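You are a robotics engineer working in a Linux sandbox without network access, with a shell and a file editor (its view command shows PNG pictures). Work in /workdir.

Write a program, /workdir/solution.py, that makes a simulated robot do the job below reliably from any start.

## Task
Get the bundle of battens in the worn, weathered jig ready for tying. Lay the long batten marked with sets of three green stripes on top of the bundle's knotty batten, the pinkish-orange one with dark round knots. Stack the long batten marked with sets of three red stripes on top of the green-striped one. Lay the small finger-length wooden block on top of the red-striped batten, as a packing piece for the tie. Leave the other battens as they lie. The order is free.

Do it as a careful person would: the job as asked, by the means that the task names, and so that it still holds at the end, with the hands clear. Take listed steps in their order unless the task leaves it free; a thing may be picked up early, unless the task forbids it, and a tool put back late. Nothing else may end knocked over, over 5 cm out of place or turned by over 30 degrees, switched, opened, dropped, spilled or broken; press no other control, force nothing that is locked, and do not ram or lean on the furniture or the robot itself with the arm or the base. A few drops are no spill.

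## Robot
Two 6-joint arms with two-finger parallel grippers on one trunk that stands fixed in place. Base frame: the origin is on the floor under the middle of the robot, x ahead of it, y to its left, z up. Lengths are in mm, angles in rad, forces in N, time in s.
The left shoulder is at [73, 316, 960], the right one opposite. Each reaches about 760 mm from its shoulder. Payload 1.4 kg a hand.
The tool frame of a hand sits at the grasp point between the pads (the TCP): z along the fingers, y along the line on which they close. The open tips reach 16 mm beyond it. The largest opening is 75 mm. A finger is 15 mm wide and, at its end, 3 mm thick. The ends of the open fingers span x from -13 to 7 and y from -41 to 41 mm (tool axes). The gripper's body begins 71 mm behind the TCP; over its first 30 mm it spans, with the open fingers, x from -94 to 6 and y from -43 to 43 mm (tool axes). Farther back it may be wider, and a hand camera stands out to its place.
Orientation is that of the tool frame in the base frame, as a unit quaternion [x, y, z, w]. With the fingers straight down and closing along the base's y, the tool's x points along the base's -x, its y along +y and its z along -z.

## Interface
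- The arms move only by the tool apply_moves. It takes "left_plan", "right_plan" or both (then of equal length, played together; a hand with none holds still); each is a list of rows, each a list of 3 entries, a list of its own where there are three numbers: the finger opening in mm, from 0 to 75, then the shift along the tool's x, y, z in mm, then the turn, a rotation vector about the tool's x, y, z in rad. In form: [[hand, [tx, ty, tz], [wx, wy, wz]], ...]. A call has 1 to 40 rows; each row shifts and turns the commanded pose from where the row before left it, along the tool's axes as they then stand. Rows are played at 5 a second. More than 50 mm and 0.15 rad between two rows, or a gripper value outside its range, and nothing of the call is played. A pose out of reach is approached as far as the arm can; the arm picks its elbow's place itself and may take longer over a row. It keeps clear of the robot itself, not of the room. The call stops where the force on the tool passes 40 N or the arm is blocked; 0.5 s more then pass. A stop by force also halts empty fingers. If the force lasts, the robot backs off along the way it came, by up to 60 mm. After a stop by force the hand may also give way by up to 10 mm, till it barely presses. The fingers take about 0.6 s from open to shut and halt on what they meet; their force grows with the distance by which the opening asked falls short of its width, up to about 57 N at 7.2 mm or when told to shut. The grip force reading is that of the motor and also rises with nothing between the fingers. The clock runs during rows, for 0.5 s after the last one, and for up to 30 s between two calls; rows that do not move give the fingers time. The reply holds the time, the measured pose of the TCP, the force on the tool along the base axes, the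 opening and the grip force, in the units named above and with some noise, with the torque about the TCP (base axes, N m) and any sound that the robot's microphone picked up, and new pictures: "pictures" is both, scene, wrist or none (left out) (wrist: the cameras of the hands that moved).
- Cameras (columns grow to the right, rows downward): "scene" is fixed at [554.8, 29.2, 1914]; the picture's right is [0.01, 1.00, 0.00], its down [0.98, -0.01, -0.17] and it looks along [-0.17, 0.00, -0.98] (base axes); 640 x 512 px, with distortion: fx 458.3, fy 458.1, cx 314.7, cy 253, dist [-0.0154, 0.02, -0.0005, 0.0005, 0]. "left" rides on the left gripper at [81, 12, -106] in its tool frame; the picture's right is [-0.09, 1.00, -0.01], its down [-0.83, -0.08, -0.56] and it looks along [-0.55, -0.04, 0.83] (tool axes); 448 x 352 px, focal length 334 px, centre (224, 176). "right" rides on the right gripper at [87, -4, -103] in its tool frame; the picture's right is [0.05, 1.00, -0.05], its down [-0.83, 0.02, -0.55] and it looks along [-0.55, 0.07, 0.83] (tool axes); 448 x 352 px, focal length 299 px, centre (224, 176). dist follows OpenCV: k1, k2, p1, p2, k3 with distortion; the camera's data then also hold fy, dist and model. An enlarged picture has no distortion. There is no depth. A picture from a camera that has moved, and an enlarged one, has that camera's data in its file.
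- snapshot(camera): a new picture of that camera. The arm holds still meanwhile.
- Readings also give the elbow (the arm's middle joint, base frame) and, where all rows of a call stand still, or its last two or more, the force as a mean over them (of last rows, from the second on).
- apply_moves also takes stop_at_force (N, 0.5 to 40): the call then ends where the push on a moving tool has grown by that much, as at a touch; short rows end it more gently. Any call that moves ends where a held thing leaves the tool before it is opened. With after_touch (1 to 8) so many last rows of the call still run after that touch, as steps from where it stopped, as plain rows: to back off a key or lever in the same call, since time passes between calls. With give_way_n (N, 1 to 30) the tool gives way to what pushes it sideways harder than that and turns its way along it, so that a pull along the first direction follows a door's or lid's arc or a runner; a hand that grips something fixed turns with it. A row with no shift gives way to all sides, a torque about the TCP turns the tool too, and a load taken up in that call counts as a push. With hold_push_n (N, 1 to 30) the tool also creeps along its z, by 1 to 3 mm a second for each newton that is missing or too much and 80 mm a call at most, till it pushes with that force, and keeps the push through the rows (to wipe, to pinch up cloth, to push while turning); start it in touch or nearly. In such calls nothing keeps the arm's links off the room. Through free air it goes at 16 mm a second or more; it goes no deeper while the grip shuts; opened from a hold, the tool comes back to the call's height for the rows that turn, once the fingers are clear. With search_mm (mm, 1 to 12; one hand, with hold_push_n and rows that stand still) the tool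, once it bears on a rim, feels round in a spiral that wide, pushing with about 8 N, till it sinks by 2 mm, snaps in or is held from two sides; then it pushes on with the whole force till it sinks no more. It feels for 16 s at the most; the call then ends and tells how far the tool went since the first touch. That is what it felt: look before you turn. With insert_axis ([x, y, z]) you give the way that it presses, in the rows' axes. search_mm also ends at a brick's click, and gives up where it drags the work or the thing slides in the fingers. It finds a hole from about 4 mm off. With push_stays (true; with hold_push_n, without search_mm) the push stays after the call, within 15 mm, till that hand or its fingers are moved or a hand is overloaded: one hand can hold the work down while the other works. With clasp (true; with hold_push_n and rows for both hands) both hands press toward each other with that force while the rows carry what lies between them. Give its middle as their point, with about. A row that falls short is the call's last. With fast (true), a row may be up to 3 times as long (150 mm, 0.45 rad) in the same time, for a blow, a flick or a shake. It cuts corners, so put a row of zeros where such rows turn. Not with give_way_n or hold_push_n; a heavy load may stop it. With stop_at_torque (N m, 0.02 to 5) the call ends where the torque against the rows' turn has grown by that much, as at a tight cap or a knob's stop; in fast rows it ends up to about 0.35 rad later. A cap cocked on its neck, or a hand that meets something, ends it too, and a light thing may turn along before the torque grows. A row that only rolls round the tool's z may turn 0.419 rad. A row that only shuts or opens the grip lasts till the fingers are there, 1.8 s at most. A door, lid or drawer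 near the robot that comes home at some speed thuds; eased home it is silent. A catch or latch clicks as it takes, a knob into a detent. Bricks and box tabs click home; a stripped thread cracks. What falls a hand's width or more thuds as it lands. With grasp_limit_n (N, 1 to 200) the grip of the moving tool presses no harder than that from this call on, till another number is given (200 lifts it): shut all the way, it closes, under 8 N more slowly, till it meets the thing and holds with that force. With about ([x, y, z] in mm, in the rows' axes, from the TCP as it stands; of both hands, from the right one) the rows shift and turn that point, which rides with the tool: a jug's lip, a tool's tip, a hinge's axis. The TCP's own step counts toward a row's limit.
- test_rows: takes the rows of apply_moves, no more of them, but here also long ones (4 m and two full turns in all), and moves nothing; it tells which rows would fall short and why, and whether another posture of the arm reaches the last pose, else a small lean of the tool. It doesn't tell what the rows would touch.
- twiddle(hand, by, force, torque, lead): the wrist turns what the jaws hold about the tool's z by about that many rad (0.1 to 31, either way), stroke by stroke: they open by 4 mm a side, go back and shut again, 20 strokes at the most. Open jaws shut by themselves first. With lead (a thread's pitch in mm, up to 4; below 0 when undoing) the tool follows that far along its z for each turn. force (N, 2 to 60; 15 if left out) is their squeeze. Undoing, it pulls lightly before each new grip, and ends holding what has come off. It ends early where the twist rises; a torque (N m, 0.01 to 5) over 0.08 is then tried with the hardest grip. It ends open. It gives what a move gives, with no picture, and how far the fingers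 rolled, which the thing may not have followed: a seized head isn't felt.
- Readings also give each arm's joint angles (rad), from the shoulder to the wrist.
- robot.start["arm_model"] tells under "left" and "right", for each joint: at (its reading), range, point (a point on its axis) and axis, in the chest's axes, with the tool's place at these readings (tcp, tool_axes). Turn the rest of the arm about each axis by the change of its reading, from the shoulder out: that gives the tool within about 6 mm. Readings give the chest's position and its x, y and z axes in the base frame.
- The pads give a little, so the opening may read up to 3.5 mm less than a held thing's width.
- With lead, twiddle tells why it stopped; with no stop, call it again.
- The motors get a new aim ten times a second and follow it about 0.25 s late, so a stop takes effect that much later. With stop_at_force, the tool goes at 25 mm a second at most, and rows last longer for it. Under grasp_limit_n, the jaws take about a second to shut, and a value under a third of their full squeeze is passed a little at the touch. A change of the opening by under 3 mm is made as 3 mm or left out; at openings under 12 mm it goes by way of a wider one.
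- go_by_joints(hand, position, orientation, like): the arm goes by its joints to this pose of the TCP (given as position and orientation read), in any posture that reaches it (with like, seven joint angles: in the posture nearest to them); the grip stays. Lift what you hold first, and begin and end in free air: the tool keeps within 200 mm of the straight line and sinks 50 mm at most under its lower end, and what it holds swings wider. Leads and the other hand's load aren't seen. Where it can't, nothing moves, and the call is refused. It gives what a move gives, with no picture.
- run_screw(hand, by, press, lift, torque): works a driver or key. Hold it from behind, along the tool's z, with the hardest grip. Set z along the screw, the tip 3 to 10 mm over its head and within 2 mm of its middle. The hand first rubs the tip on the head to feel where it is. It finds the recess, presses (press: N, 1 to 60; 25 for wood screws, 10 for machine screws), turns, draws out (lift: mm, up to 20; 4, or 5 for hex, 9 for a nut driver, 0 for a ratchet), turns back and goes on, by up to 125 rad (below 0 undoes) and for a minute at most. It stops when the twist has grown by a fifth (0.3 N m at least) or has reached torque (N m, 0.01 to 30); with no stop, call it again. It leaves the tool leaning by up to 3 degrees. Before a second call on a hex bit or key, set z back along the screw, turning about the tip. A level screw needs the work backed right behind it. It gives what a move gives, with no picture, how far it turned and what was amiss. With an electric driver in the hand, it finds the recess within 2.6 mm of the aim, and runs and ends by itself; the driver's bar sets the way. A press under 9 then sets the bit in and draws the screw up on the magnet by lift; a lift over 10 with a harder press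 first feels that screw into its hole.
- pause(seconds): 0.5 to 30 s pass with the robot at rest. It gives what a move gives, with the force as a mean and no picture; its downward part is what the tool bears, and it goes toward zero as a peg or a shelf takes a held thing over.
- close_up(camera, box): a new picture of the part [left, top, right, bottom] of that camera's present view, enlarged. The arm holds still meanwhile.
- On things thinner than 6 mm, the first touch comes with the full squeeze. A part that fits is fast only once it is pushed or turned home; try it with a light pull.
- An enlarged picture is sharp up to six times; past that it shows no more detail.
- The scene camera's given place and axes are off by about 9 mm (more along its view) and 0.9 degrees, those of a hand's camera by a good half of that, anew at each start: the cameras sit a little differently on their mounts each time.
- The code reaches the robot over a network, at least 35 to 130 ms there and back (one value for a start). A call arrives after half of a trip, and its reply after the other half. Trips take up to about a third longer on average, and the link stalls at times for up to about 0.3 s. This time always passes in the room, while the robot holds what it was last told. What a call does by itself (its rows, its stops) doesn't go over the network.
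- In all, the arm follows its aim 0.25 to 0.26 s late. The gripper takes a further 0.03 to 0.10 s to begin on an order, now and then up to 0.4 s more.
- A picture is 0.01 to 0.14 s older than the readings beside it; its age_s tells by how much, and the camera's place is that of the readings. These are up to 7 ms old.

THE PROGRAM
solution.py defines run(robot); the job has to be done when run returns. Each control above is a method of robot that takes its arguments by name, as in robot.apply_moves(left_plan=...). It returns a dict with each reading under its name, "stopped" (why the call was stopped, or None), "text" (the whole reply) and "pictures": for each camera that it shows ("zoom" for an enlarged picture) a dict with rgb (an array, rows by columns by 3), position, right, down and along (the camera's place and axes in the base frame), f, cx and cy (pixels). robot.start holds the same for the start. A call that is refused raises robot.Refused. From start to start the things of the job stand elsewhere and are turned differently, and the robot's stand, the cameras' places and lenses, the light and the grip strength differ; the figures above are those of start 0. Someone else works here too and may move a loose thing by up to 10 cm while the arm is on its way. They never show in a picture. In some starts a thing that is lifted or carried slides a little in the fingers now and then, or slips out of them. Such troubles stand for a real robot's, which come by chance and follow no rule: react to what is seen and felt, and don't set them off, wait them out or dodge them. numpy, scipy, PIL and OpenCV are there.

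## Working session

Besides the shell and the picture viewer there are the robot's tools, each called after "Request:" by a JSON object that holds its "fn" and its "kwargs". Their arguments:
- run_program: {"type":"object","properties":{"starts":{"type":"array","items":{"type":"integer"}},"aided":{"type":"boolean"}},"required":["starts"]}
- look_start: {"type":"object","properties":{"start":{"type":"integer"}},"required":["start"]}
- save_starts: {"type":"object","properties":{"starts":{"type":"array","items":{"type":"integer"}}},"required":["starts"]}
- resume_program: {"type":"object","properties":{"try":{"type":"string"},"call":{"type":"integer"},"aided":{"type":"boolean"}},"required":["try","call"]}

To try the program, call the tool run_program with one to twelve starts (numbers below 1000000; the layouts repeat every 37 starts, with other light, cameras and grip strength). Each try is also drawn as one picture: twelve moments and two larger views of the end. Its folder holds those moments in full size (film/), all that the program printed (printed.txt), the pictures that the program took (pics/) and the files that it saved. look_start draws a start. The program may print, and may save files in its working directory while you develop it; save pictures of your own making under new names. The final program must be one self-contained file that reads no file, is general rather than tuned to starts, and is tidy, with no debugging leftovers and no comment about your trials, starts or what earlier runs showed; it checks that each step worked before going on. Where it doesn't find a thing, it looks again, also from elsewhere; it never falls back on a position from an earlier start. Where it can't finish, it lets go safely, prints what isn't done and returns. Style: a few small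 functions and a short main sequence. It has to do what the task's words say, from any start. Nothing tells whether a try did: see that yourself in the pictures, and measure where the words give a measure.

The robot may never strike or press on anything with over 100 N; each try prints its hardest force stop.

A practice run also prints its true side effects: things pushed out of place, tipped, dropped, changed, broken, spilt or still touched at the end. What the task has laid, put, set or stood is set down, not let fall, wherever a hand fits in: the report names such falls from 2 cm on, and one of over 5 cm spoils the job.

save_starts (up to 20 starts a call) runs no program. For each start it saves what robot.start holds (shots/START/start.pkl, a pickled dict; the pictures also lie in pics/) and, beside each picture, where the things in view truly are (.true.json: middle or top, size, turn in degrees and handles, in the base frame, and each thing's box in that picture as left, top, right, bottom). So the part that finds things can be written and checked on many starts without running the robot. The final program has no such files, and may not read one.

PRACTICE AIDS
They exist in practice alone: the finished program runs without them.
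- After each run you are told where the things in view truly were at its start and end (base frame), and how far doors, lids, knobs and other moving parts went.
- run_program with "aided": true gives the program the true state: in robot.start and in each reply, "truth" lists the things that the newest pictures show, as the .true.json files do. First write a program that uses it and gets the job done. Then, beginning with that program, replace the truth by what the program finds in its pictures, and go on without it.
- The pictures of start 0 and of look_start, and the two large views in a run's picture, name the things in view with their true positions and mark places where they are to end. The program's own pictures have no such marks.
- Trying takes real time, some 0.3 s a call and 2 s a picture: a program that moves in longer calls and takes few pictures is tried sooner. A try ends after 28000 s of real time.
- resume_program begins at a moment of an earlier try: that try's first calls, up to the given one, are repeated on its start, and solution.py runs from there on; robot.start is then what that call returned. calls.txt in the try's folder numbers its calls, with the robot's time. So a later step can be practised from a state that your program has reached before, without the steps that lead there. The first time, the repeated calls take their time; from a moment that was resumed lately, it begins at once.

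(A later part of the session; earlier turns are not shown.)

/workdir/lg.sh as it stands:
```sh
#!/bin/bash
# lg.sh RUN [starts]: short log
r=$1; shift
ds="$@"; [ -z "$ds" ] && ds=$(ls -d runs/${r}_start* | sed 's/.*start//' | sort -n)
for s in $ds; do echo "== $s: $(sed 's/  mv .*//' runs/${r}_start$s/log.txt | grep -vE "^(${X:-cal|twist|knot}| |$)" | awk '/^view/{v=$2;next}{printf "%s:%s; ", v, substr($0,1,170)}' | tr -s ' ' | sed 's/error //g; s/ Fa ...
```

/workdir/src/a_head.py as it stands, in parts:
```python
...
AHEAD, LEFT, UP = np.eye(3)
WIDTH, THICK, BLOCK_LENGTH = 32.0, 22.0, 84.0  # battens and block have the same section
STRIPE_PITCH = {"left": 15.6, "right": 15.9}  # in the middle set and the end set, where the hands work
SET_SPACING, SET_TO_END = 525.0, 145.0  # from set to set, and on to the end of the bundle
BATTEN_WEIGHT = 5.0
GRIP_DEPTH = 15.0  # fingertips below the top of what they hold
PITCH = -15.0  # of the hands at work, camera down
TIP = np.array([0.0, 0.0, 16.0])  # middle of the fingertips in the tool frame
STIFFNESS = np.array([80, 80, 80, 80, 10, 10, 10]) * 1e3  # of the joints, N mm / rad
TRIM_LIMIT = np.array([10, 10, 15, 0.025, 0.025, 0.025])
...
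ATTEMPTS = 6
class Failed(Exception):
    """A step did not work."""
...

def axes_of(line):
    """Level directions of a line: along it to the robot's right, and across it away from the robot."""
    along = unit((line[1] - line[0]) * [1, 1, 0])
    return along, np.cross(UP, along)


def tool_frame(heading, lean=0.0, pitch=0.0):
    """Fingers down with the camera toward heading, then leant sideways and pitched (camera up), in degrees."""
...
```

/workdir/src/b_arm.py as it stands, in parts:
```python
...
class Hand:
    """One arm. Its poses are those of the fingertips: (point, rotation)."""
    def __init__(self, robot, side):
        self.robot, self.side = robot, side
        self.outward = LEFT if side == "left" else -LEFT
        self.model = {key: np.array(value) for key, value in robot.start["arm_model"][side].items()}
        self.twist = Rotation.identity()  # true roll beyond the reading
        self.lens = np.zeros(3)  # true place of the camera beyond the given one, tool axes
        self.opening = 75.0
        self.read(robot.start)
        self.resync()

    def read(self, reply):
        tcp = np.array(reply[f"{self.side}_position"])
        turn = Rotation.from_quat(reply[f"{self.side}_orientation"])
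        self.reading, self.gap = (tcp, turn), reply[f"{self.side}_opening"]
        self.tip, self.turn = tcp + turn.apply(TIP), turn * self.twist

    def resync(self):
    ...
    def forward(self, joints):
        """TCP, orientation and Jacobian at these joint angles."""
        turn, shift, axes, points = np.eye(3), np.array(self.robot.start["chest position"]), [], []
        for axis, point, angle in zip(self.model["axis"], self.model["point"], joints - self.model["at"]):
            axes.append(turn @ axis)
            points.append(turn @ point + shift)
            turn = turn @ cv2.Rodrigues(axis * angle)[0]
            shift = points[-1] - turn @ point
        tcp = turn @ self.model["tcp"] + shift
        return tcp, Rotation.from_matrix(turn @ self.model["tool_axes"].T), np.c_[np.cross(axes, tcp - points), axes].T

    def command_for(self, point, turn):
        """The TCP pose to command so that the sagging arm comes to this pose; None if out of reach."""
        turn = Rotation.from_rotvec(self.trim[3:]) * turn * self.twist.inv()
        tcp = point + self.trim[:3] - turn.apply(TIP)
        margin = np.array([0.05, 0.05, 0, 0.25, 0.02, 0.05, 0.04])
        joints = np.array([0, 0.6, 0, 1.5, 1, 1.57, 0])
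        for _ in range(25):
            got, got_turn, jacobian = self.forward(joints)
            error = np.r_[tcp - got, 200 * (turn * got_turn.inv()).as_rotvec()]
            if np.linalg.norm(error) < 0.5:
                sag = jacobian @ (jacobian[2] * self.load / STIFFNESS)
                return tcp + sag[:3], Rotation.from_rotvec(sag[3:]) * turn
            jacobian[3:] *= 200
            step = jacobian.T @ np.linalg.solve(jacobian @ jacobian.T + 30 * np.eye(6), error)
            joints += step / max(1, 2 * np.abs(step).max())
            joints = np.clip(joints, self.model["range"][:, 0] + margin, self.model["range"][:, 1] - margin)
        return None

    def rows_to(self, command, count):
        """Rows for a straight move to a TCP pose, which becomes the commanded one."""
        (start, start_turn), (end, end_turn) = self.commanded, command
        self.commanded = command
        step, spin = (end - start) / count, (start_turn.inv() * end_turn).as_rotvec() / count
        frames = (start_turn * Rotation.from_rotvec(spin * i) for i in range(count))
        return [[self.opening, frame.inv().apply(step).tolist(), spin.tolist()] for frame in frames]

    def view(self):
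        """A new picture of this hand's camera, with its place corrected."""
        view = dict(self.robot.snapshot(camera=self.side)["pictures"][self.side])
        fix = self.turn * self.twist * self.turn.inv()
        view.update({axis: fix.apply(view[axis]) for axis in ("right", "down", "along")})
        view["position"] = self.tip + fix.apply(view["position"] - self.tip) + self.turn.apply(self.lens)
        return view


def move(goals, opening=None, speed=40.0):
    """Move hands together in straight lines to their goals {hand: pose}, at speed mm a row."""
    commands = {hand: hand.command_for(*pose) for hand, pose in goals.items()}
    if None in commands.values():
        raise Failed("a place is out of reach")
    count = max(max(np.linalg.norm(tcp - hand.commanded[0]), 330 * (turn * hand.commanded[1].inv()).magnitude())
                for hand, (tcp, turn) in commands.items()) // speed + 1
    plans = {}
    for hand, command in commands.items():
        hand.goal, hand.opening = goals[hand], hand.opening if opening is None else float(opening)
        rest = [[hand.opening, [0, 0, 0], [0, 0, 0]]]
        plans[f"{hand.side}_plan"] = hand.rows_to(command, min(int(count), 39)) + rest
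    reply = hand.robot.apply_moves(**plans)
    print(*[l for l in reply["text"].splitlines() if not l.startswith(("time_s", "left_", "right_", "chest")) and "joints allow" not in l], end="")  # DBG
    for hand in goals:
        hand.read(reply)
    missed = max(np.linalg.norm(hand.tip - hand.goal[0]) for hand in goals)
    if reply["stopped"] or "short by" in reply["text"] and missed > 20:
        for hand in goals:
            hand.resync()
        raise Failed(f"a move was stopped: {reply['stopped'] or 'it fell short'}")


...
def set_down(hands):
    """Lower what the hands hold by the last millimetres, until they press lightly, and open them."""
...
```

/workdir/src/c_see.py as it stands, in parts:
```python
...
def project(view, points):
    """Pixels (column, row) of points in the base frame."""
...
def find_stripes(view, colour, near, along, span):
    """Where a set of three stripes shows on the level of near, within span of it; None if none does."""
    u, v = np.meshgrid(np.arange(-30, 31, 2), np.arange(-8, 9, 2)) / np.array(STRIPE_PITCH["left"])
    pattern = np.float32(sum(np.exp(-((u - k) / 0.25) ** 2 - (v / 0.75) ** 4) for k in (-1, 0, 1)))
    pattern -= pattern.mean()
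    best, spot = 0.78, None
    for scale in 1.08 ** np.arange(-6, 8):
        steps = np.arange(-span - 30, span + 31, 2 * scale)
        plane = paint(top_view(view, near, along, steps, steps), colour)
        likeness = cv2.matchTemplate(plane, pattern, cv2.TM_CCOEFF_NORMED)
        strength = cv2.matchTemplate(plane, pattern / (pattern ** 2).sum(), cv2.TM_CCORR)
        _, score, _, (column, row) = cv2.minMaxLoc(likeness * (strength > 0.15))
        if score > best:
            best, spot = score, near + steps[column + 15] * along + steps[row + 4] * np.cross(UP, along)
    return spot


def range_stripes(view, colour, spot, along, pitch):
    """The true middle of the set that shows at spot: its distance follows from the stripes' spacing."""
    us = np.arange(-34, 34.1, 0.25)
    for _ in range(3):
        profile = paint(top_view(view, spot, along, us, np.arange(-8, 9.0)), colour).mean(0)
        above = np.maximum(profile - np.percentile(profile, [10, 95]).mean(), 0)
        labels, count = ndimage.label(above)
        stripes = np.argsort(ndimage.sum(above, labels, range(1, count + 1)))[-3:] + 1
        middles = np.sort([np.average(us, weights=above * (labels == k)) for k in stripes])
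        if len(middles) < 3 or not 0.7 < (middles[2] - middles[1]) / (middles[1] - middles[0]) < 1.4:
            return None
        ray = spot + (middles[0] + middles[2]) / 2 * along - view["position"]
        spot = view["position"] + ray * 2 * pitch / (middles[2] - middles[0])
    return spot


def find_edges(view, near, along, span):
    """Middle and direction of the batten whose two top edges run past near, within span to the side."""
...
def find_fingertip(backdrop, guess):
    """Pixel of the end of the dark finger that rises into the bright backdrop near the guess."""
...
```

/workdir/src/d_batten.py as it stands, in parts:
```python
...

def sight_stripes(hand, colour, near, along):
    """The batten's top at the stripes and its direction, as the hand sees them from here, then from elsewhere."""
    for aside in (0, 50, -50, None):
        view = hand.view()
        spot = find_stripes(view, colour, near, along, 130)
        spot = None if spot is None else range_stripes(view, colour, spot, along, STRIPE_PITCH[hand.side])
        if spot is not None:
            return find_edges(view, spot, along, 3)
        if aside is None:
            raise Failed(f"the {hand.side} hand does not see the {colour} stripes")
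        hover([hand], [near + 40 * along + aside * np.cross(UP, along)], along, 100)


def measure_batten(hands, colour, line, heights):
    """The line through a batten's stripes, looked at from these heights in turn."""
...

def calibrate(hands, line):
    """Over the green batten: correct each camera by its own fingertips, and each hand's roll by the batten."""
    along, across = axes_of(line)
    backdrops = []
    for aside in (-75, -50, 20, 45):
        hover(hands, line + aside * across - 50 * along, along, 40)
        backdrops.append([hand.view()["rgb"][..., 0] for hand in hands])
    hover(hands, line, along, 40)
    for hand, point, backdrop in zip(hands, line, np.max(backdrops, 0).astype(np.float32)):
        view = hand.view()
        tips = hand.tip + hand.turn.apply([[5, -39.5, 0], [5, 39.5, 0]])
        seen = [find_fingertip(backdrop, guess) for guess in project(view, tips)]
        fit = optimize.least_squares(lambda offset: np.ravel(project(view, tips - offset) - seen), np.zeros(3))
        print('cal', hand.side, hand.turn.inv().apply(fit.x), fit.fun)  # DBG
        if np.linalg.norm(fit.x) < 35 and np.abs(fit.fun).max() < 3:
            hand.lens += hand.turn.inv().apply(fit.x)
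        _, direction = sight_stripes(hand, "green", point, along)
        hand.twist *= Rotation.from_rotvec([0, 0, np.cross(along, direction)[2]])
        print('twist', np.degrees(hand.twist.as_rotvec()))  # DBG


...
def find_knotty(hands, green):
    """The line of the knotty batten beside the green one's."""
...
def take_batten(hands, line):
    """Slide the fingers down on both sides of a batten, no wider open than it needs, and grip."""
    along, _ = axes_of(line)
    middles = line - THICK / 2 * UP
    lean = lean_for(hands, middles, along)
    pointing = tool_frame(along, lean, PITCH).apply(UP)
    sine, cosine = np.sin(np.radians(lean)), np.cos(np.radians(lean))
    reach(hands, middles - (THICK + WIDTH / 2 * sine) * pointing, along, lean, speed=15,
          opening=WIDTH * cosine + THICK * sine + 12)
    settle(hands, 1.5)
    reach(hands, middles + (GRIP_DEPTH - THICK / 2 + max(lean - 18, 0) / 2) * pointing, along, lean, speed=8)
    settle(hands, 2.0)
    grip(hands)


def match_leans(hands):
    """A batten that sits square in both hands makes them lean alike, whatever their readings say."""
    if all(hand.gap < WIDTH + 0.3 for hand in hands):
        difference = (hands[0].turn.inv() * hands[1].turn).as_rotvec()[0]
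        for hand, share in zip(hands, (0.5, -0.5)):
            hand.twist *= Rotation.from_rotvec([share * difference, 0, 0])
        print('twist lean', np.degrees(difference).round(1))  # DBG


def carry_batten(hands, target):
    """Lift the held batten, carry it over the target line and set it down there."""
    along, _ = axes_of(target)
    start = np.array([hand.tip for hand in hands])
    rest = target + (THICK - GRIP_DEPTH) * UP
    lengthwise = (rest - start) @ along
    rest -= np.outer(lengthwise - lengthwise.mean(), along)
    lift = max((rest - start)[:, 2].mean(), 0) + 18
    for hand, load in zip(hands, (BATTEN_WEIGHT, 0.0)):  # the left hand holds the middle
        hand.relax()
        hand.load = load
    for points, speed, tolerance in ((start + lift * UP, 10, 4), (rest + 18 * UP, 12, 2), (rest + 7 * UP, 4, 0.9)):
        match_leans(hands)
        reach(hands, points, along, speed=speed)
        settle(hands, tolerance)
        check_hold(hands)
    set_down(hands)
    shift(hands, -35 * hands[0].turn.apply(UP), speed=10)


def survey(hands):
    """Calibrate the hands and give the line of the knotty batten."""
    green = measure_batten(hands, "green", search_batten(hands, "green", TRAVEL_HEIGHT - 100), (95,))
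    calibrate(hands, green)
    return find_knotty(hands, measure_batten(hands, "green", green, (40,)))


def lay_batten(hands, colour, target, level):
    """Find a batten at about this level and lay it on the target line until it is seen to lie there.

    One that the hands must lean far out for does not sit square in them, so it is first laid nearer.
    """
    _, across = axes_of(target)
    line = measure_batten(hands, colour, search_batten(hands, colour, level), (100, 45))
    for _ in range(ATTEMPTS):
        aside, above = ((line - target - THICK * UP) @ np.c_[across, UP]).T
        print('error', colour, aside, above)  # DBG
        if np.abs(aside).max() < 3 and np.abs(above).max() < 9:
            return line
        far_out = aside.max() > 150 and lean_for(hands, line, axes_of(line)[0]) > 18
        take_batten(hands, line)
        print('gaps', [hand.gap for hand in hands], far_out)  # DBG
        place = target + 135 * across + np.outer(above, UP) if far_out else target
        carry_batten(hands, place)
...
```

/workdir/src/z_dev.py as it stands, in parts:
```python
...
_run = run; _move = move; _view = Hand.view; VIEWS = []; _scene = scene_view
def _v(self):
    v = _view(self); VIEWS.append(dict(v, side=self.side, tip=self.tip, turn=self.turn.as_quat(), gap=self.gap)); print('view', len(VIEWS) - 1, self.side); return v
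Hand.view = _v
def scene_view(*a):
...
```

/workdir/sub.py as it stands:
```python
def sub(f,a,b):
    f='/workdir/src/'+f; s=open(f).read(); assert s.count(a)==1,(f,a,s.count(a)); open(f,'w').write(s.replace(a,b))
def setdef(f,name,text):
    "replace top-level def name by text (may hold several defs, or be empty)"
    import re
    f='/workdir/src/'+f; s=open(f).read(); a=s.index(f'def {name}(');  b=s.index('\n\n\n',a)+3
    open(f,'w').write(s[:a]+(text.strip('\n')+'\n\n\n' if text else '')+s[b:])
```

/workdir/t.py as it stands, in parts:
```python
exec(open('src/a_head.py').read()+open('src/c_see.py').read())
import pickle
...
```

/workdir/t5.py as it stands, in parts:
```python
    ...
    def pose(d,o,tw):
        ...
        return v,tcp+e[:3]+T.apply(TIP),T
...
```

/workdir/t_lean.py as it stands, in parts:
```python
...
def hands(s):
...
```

```bash
cd /workdir && python - <<'E'
import pickle,numpy as np
m=pickle.load(open('shots/0/start.pkl','rb'))['arm_model']['right']
print(((np.array(m['point'])-m['tcp'])@np.array(m['tool_axes']).T).round()[4:], (np.array(m['axis'])@np.array(m['tool_axes']).T).round(1)[4:], m['range'])
from sub import *
sub('a_head.py','STRIPE_PITCH = {"left": 15.6, "right": 15.9}  # in the middle set and the end set, where the hands work\nSET_SPACING, SET_TO_END = 525.0, 145.0  # from set to set, and on to the end of the bundle\n','STRIPE_PITCH, SET_SPACING, SET_TO_END = 15.6, 525.0, 145.0  # stripe to stripe, set to set, on to the bundle\'s end\n')
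sub('a_head.py','TIP = np.array([0.0, 0.0, 16.0])  # middle of the fingertips in the tool frame\n','TIP, WRIST = np.array([[0.0, 0.0, 16.0], [-44.0, 0.0, -200.0]])  # in the tool frame\nAXES = "right", "down", "along"\n')
s=open('src/b_arm.py').read()
s=s.replace('''        self.twist = Rotation.identity()  # true roll beyond the reading
''','''        self.offsets = np.zeros(7)  # true joint angles beyond the readings
''')
s=s.replace('''        self.tip, self.turn = tcp + turn.apply(TIP), turn * self.twist
''','''        self.jacobian = self.forward(np.array(reply[f"{self.side}_joint angles"]))[2]
        tcp, self.turn = nudged(self.reading, self.jacobian @ self.offsets)
        self.tip = tcp + self.turn.apply(TIP)
''')
s=s.replace('''        turn = Rotation.from_rotvec(self.trim[3:]) * turn * self.twist.inv()
        tcp = point + self.trim[:3] - turn.apply(TIP)
''','''        point, turn = nudged((point, turn), self.trim)
        tcp = point - turn.apply(TIP)
''')
s=s.replace('''        joints = np.array([0, 0.6, 0, 1.5, 1, 1.57, 0])
''','''        low, high = self.model["range"].T + self.offsets
        joints = np.array([0, 0.6, 0, 1.5, 1, 1.57, 0])
''').replace('self.model["range"][:, 0] + margin, self.model["range"][:, 1] - margin','low + margin, high - margin')
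s=s.replace('''                sag = jacobian @ (jacobian[2] * self.load / STIFFNESS)
                return tcp + sag[:3], Rotation.from_rotvec(sag[3:]) * turn
''','''                return self.forward(joints - self.offsets + jacobian[2] * self.load / STIFFNESS)[:2]
''')
a=s.index('    def rows_to'); b=s.index('def move')
s=s[:a]+'''    def rows_to(self, command, count):
        """Rows that take the wrist straight to a TCP pose, which becomes the commanded one."""
        (start, start_turn), (end, end_turn) = self.commanded, command
        self.commanded = command
        spin = (start_turn.inv() * end_turn).as_rotvec() / count
        turns = start_turn * Rotation.from_rotvec(np.outer(range(count + 1), spin))
        wrists = np.linspace(start + start_turn.apply(WRIST), end + end_turn.apply(WRIST), count + 1)
        steps = turns[:-1].inv().apply(np.diff(wrists - turns.apply(WRIST), axis=0))
        return [[self.opening, step.tolist(), spin.tolist()] for step in steps]

    def shoot(self):
        """A new picture of this hand's camera, with the readings that go with it."""
        picture = self.robot.snapshot(camera=self.side)["pictures"][self.side]
        return dict(picture, reading=self.reading, jacobian=self.jacobian)

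    def view(self, shot=None):
        """That picture or a new one, with the camera's place corrected."""
        shot = shot or self.shoot()
        tcp, turn = nudged(shot["reading"], shot["jacobian"] @ self.offsets)
        fix = turn * shot["reading"][1].inv()
        position = tcp + fix.apply(shot["position"] - shot["reading"][0]) + turn.apply(self.lens)
        return dict(shot, position=position, **{axis: fix.apply(shot[axis]) for axis in AXES})


'''+s[b:]
s=s.replace('max(max(np.linalg.norm(tcp - hand.commanded[0]), 330 * (turn * hand.commanded[1].inv()).magnitude())\n','max(np.linalg.norm(tcp - hand.commanded[0]) + 280 * (turn * hand.commanded[1].inv()).magnitude()\n')
open('src/b_arm.py','w').write(s)
sub('a_head.py','STIFFNESS = np.array([80, 80, 80,','STIFFNESS = np.array([80, 80, np.inf,')
sub('a_head.py','def axes_of(','''def nudged(pose, change):
    """A pose (point, rotation) after a shift and a turn, given as six numbers."""
    return pose[0] + change[:3], Rotation.from_rotvec(change[3:]) * pose[1]


def axes_of(''')
sub('c_see.py','np.array(STRIPE_PITCH["left"])','np.array(STRIPE_PITCH)')
sub('c_see.py','spot, along, pitch):','spot, along):')
sub('c_see.py','ray * 2 * pitch /','ray * 2 * STRIPE_PITCH /')
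setdef('b_arm.py','lean_for','''
def lean_for(hands, points, along, pitch=PITCH):
    """How far the hands have to lean out to get to points on or over a batten, with some reach to spare."""
    for lean in range(0, 60, 2):
        turn = tool_frame(along, lean, pitch)
        spares = 8 * np.cross(UP, along) + 8 * UP, turn.apply(20 * UP)
        if all(hand.command_for(point + spare, turn) for spare in spares for hand, point in zip(hands, points)):
            return lean
    raise Failed("a place is out of reach")
''')
setdef('b_arm.py','reach','''
def reach(hands, points, along, lean=None, pitch=PITCH, **how):
    """Bring the fingertips to points on or over a batten."""
    turn = tool_frame(along, lean_for(hands, points, along, pitch) if lean is None else lean, pitch)
    move({hand: (point, turn) for hand, point in zip(hands, points)}, **how)
''')
setdef('d_batten.py','hover','''
def hover(hands, points, along, height, pitch=PITCH):
    """Hold open hands over points of a batten, set back so that their cameras see them."""
    offset = height * (UP + np.tan(np.radians(30 - pitch)) * along)
    reach(hands, [point + offset for point in points], along, pitch=pitch, opening=75)
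''')
setdef('d_batten.py','sight_stripes','''
def sight_stripes(hand, colour, near, along):
    """The batten's top at the stripes, its direction and the picture; from here, or else from elsewhere."""
    for aside in (None, 0, 50, -50):
        if aside is not None:
            hover([hand], [near + 40 * along + aside * np.cross(UP, along)], along, 100)
        shot = hand.shoot()
        view = hand.view(shot)
        spot = find_stripes(view, colour, near, along, 130)
        spot = None if spot is None else range_stripes(view, colour, spot, along)
        if spot is not None:
            return *find_edges(view, spot, along, 3), shot
    raise Failed(f"the {hand.side} hand does not see the {colour} stripes")
''')
setdef('d_batten.py','calibrate','''
def calibrate_cameras(hands, line):
    """Correct each camera's place by its own fingertips, which show dark against the bundle."""
    along, across = axes_of(line)
    backdrops = []
    for aside in (-75, -50, 20, 45):
        hover(hands, line + aside * across - 50 * along, along, 50)
        views = [hand.view() for hand in hands]
        backdrops.append([view["rgb"][..., 0] for view in views])
    for hand, view, backdrop in zip(hands, views, np.max(backdrops, 0).astype(np.float32)):
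        tips = hand.tip + hand.turn.apply([[5, -39.5, 0], [5, 39.5, 0]])
        seen = [find_fingertip(backdrop, guess) for guess in project(view, tips)]
        fit = optimize.least_squares(lambda offset: np.ravel(project(view, tips - offset) - seen), np.zeros(3))
        print('cal', hand.side, hand.turn.inv().apply(fit.x), fit.fun)  # DBG
        if np.abs(fit.fun).max() < 4:
            hand.lens += hand.turn.inv().apply(fit.x)


def outer_stripes(view, pixels):
    """Where the outer stripes of a level set lie, if they show at these two pixels."""
    rays = np.c_[(pixels - [view["cx"], view["cy"]]) / view["f"], [1, 1]] @ [view[axis] for axis in AXES]
    rays /= -rays[:, 2:]
    return view["position"] + rays * 2 * STRIPE_PITCH / np.linalg.norm(rays[1] - rays[0])


def calibrate_wrists(hands, line):
    """Find the wrists' offsets with which all views of the green batten agree on where it lies."""
    along, _ = axes_of(line)
    sightings = {hand: [] for hand in hands}
    for pitch, height in itertools.product((-PITCH, PITCH), (100, 45)):
        hover(hands, line, along, height, pitch)
        for hand, point in zip(hands, line):
            spot, direction, shot = sight_stripes(hand, "green", point, along)
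            sightings[hand].append((shot, project(hand.view(shot), spot + np.outer([-1, 1], STRIPE_PITCH * direction))))

    def misfit(offsets):
        hands[0].offsets[4:], hands[1].offsets[4:] = np.split(offsets, 2)
        ends = np.array([[outer_stripes(hand.view(shot), pixels) for shot, pixels in sightings[hand]] for hand in hands])
        middles = ends.mean((1, 2))
        skews = np.diff(ends, axis=2) @ axes_of(middles)[1]
        return np.r_[np.ravel(ends.mean(2) - middles[:, None]), 2 * skews.ravel(), 20 * offsets]

    offsets = optimize.least_squares(misfit, np.zeros(6), loss="soft_l1").x
    print('twist', np.degrees(offsets), np.abs(misfit(offsets)).max().round(1), misfit(offsets).std().round(1))  # DBG
    if misfit(offsets).std() > 3:
        misfit(np.zeros(6))
        raise Failed("the views of the green-striped batten do not agree")
''')
setdef('d_batten.py','match_leans','')
sub('d_batten.py','        match_leans(hands)\n','')
sub('d_batten.py','''    set_down(hands)
''','''    print('twist lean', np.degrees((hands[0].turn.inv() * hands[1].turn).as_rotvec()))  # DBG
    set_down(hands)
''')
sub('d_batten.py','''    calibrate(hands, green)
    return find_knotty(hands, measure_batten(hands, "green", green, (40,)))''','''    calibrate_cameras(hands, green)
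    calibrate_wrists(hands, measure_batten(hands, "green", green, (60,)))
    return find_knotty(hands, measure_batten(hands, "green", green, (70, 45)))''')
sub('d_batten.py','''    for _ in range(ATTEMPTS):
        aside,''','''    aim = target.copy()
    for _ in range(ATTEMPTS):
        aside,''')
sub('d_batten.py','''        far_out = ''','''        if np.abs(aside).max() < 10:
            aim -= np.outer(aside / 2, across)
        far_out = ''')
sub('d_batten.py','if far_out else target','if far_out else aim')
sub('z_dev.py','''def _v(self):
    v = _view(self); VIEWS.append(dict(v,''','''_shoot = Hand.shoot
def _v(self):
    v = _shoot(self); VIEWS.append(dict(self.view(v),''')
sub('z_dev.py','Hand.view = _v','Hand.shoot = _v')
E
./build.sh
```

```text
[[ -44.   -0. -240.]
 [ -83.   -0. -166.]
 [ -44.    0. -131.]] [[-0.  1. -0.]
 [ 1.  0.  0.]
 [-0.  0.  1.]] [[-2.58309, 3.01942], [-1.53589, 2.05949], [0.0, 0.0], [0.03491, 3.05433], [-1.53589, 1.53589], [0.03491, 3.10669], [-2.05949, 2.05949]]
618 solution.py
```

Request:
{"fn": "run_program", "kwargs": {"starts": [21,22,27,35,2,28]}}

```text
start 21: the program ran to its end; ended at 306 s after 215 calls; force stops 0; side effects: none; picture: runs/015_start21/film.png
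truly, at the start (base frame, mm): green-marked batten middle [525.0, 460.0, 881.0], turned -87.0 degrees; knotty batten middle [457.0, 444.0, 859.0], turned -88.0 degrees; red-marked batten middle [632.0, 495.0, 837.0], turned -84.0 degrees; short batten end middle [542.0, -304.0, 777.0], turned 55.0 degrees; wooden batten middle [457.0, 448.0, 837.0], turned -88.0 degrees; wooden batten middle [490.0, 449.0, 859.0], turned -88.0 degrees; wooden batten middle [490.0, 445.0, 837.0], turned -88.0 degrees; wooden batten middle [522.0, 461.0, 859.0], turned -88.0 degrees; wooden batten middle [523.0, 443.0, 837.0], turned -88.0 degrees
truly, at the end (base frame, mm): green-marked batten middle [461.0, 454.0, 881.0], turned -90.0 degrees; knotty batten middle [453.0, 443.0, 859.0], turned -88.0 degrees; red-marked batten middle [458.0, 455.0, 903.0], turned -88.0 degrees; short batten end middle [542.0, -304.0, 777.0], turned 55.0 degrees; wooden batten middle [457.0, 448.0, 837.0], turned -88.0 degrees; wooden batten middle [484.0, 448.0, 859.0], turned -88.0 degrees; wooden batten middle [490.0, 445.0, 837.0], turned -88.0 degrees; wooden batten middle [515.0, 454.0, 859.0], turned -88.0 degrees; wooden batten middle [522.0, 443.0, 837.0], turned -88.0 degrees

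start 22: the program ran to its end; ended at 184 s after 154 calls; force stops 0; side effects: none; picture: runs/015_start22/film.png
truly, at the start (base frame, mm): green-marked batten middle [550.0, 382.0, 892.0], turned -91.0 degrees; knotty batten middle [482.0, 370.0, 870.0], turned -92.0 degrees; red-marked batten middle [622.0, 292.0, 848.0], turned -91.0 degrees; short batten end middle [427.0, -240.0, 788.0], turned 96.0 degrees; wooden batten middle [482.0, 374.0, 848.0], turned -92.0 degrees; wooden batten middle [515.0, 373.0, 870.0], turned -92.0 degrees; wooden batten middle [515.0, 369.0, 848.0], turned -92.0 degrees; wooden batten middle [548.0, 383.0, 870.0], turned -92.0 degrees; wooden batten middle [547.0, 365.0, 848.0], turned -92.0 degrees
truly, at the end (base frame, mm): green-marked batten middle [482.0, 383.0, 892.0], turned -92.0 degrees; knotty batten middle [482.0, 370.0, 870.0], turned -92.0 degrees; red-marked batten middle [481.0, 379.0, 914.0], turned -92.0 degrees; short batten end middle [427.0, -240.0, 788.0], turned 96.0 degrees; wooden batten middle [482.0, 374.0, 848.0], turned -92.0 degrees; wooden batten middle [515.0, 373.0, 870.0], turned -92.0 degrees; wooden batten middle [548.0, 383.0, 870.0], turned -92.0 degrees; wooden batten middle [547.0, 365.0, 848.0], turned -92.0 degrees

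start 27: the program ran to its end; ended at 182 s after 148 calls; force stops 0; side effects: none; picture: runs/015_start27/film.png
truly, at the start (base frame, mm): green-marked batten middle [488.0, 441.0, 882.0], turned -91.0 degrees; knotty batten middle [419.0, 429.0, 860.0], turned -91.0 degrees; red-marked batten middle [537.0, 456.0, 838.0], turned -91.0 degrees; short batten end middle [489.0, -494.0, 778.0], turned -14.0 degrees; wooden batten middle [419.0, 433.0, 838.0], turned -91.0 degrees; wooden batten middle [452.0, 432.0, 860.0], turned -91.0 degrees; wooden batten middle [452.0, 429.0, 838.0], turned -91.0 degrees; wooden batten middle [485.0, 443.0, 860.0], turned -91.0 degrees; wooden batten middle [485.0, 424.0, 838.0], turned -91.0 degrees
truly, at the end (base frame, mm): green-marked batten middle [421.0, 442.0, 882.0], turned -92.0 degrees; knotty batten middle [419.0, 429.0, 860.0], turned -91.0 degrees; red-marked batten middle [422.0, 441.0, 904.0], turned -92.0 degrees; short batten end middle [489.0, -494.0, 778.0], turned -14.0 degrees; wooden batten middle [419.0, 433.0, 838.0], turned -91.0 degrees; wooden batten middle [452.0, 432.0, 860.0], turned -91.0 degrees; wooden batten middle [452.0, 429.0, 838.0], turned -91.0 degrees; wooden batten middle [485.0, 443.0, 860.0], turned -91.0 degrees; wooden batten middle [485.0, 424.0, 838.0], turned -91.0 degrees

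start 35: the program ran to its end; ended at 269 s after 215 calls; force stops 0; side effects: none; picture: runs/015_start35/film.png
truly, at the start (base frame, mm): green-marked batten middle [565.0, 368.0, 882.0], turned -96.0 degrees; knotty batten middle [495.0, 362.0, 860.0], turned -97.0 degrees; red-marked batten middle [697.0, 378.0, 838.0], turned -101.0 degrees; short batten end middle [418.0, -215.0, 778.0], turned 42.0 degrees; wooden batten middle [496.0, 366.0, 838.0], turned -97.0 degrees; wooden batten middle [528.0, 362.0, 860.0], turned -97.0 degrees; wooden batten middle [528.0, 359.0, 838.0], turned -97.0 degrees; wooden batten middle [562.0, 370.0, 860.0], turned -97.0 degrees; wooden batten middle [560.0, 351.0, 838.0], turned -97.0 degrees
truly, at the end (base frame, mm): green-marked batten middle [497.0, 375.0, 882.0], turned -97.0 degrees; knotty batten middle [495.0, 362.0, 860.0], turned -97.0 degrees; red-marked batten middle [496.0, 375.0, 904.0], turned -97.0 degrees; short batten end middle [418.0, -215.0, 778.0], turned 42.0 degrees; wooden batten middle [496.0, 366.0, 838.0], turned -97.0 degrees; wooden batten middle [527.0, 363.0, 860.0], turned -97.0 degrees; wooden batten middle [559.0, 370.0, 860.0], turned -97.0 degrees

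start 2: the program ran to its end; ended at 185 s after 159 calls; force stops 0; side effects: none; picture: runs/015_start2/film.png
truly, at the start (base frame, mm): green-marked batten middle [540.0, 398.0, 877.0], turned -91.0 degrees; knotty batten middle [471.0, 386.0, 855.0], turned -92.0 degrees; red-marked batten middle [600.0, 388.0, 833.0], turned -91.0 degrees; short batten end middle [546.0, -314.0, 773.0], turned 98.0 degrees; wooden batten middle [471.0, 390.0, 833.0], turned -92.0 degrees; wooden batten middle [504.0, 389.0, 855.0], turned -92.0 degrees; wooden batten middle [504.0, 386.0, 833.0], turned -92.0 degrees; wooden batten middle [537.0, 400.0, 855.0], turned -92.0 degrees; wooden batten middle [537.0, 381.0, 833.0], turned -92.0 degrees
truly, at the end (base frame, mm): green-marked batten middle [473.0, 397.0, 877.0], turned -92.0 degrees; knotty batten middle [471.0, 386.0, 855.0], turned -92.0 degrees; red-marked batten middle [470.0, 393.0, 899.0], turned -92.0 degrees; short batten end middle [546.0, -314.0, 773.0], turned 98.0 degrees; wooden batten middle [471.0, 390.0, 833.0], turned -92.0 degrees; wooden batten middle [504.0, 389.0, 855.0], turned -92.0 degrees; wooden batten middle [504.0, 386.0, 833.0], turned -92.0 degrees; wooden batten middle [537.0, 400.0, 855.0], turned -92.0 degrees; wooden batten middle [537.0, 381.0, 833.0], turned -92.0 degrees

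start 28: the program ran to its end; ended at 245 s after 186 calls; force stops 0; side effects: none; picture: runs/015_start28/film.png
truly, at the start (base frame, mm): green-marked batten middle [487.0, 426.0, 877.0], turned -85.0 degrees; knotty batten middle [420.0, 407.0, 855.0], turned -86.0 degrees; red-marked batten middle [625.0, 359.0, 833.0], turned -87.0 degrees; short batten end middle [641.0, -288.0, 773.0], turned 179.0 degrees; wooden batten middle [420.0, 411.0, 833.0], turned -86.0 degrees; wooden batten middle [452.0, 414.0, 855.0], turned -86.0 degrees; wooden batten middle [453.0, 410.0, 833.0], turned -86.0 degrees; wooden batten middle [484.0, 428.0, 855.0], turned -86.0 degrees; wooden batten middle [486.0, 409.0, 833.0], turned -86.0 degrees
truly, at the end (base frame, mm): green-marked batten middle [419.0, 424.0, 877.0], turned -86.0 degrees; knotty batten middle [420.0, 408.0, 855.0], turned -86.0 degrees; red-marked batten middle [420.0, 424.0, 899.0], turned -86.0 degrees; short batten end middle [641.0, -288.0, 773.0], turned 179.0 degrees; wooden batten middle [420.0, 411.0, 833.0], turned -86.0 degrees; wooden batten middle [452.0, 414.0, 855.0], turned -86.0 degrees; wooden batten middle [453.0, 410.0, 833.0], turned -86.0 degrees; wooden batten middle [484.0, 427.0, 855.0], turned -86.0 degrees; wooden batten middle [486.0, 409.0, 833.0], turned -86.0 degrees
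```

```bash
cd /workdir && X='knot|cal' ./lg.sh 015
```

```text
== 2: 21:twist [ 1.7 -0.6 0.1 -1.3 -0.7 2.5] 3.0 1.0; 40:green [66.7 71.8] [ 0.3 -0.3]; 40:gaps [32.0, 32.0]; 40:twist lean [-0.1 0.6 -0.7]; 42:green [-1.6 -1. ] [1.3 0.8]; 48:red [127.8 132.9] [-67.1 -68.3]; 48:gaps [32.0, 32.0]; 48:twist lean [-0.3 0.4 -1. ]; 50:red [-2. -1.5] [-0.5 -0.6]; 
== 21: 21:twist [-2. 1.8 -0.8 -2.1 -0.8 -1.6] 1.7 0.6; 37:green [65.9 71.1] [-0.1 0.1]; 37:gaps [31.8, 31.8]; 37:twist lean [-1.4 0.3 1. ]; 39:green [-0.5 -1. ] [-0.6 0.5]; 45:red [175.1 206.7] [-62.5 -65. ]; 45:gaps [38.1, 37.9] True; 45:twist lean [0.5 0.1 0.2]; 47:red [128.9 132.9] [-64. -66.4]; 47:lay_batten: a hand is held up; 53:red [130.8 136.7] [-64.7 -66.6]; 53:gaps [31.8, 31.8]; 53:twist lean [-1.2 0.5 1. ]; 55:red [1.5 0.5] [-0.1 -0.4]; 
== 22: 21:twist [-0.8 -2.8 -3.2 0.7 -0.3 -1.3] 1.5 0.6; 37:green [65.4 73.7] [-0.3 0.6]; 37:gaps [31.9, 32.1]; 37:twist lean [-1. 0.3 -0.1]; 39:green [-2.5 -2.4] [-0.1 0.9]; 45:red [143.7 148.5] [-66. -67.4]; 45:gaps [31.9, 31.9]; 45:twist lean [-0.7 0.8 -0.4]; 47:red [0.1 1. ] [-0.6 -1.1]; 
== 27: 21:twist [ 0.6 -1.1 -2.9 6.1 1.4 -2.1] 3.9 1.1; 37:green [65.6 78.2] [-0. 0.2]; 37:gaps [31.8, 31.8]; 37:twist lean [-0.5 0.2 -0.3]; 39:green [-0. -1.5] [0.6 0.4]; 45:red [115.4 139. ] [-65.9 -65. ]; 45:gaps [31.8, 31.8]; 45:twist lean [-0.4 0.2 -0.3]; 47:red [1. 0.] [-0.5 -0.3]; 
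== 28: 21:twist [-0.4 -1.9 -2.7 3.2 0.2 2.7] 2.9 0.8; 37:green [64.7 71.5] [-0.4 0. ]; 37:gaps [31.9, 31.9]; 37:twist lean [-0. 0.1 -0.7]; 39:green [-1.5 -2. ] [0.5 0.4]; 46:red [201.7 190.6] [-64.9 -68.1]; 46:gaps [31.9, 31.9] True; 46:twist lean [-0.3 -0.1 -1.1]; 48:red [136.6 132.4] [-65.4 -66.4]; 48:gaps [31.9, 31.9]; 48:twist lean [-0.3 1.1 -0.9]; 50:red [ 1. -1.] [-0.4 -0.8]; 
== 35: 21:twist [ 0.4 0.8 1.9 0. -0.4 1.2] 1.6 0.7; 37:green [65.5 72.2] [-0.4 0. ]; 37:gaps [31.9, 31.9]; 37:twist lean [-0.6 0.2 -0.2]; 39:green [-2. -0.9] [0.7 1.2]; 45:red [200.1 158.7] [-66.6 -68.9]; 45:gaps [38.3, 38.3] True; 45:twist lean [ 1.7 -0.4 -1.2]; 47:red [130.1 131.3] [-66.9 -67. ]; 47:gaps [31.9, 31.9]; 47:twist lean [-0.5 0.5 -0.4]; 49:red [-2. -4.] [-0.8 -0.7]; 49:gaps [31.9, 31.9]; 49:twist lean [-0.3 0.2 -0.6]; 51:red [ 0. -1.5] [-0.6 -0.8]; 
```

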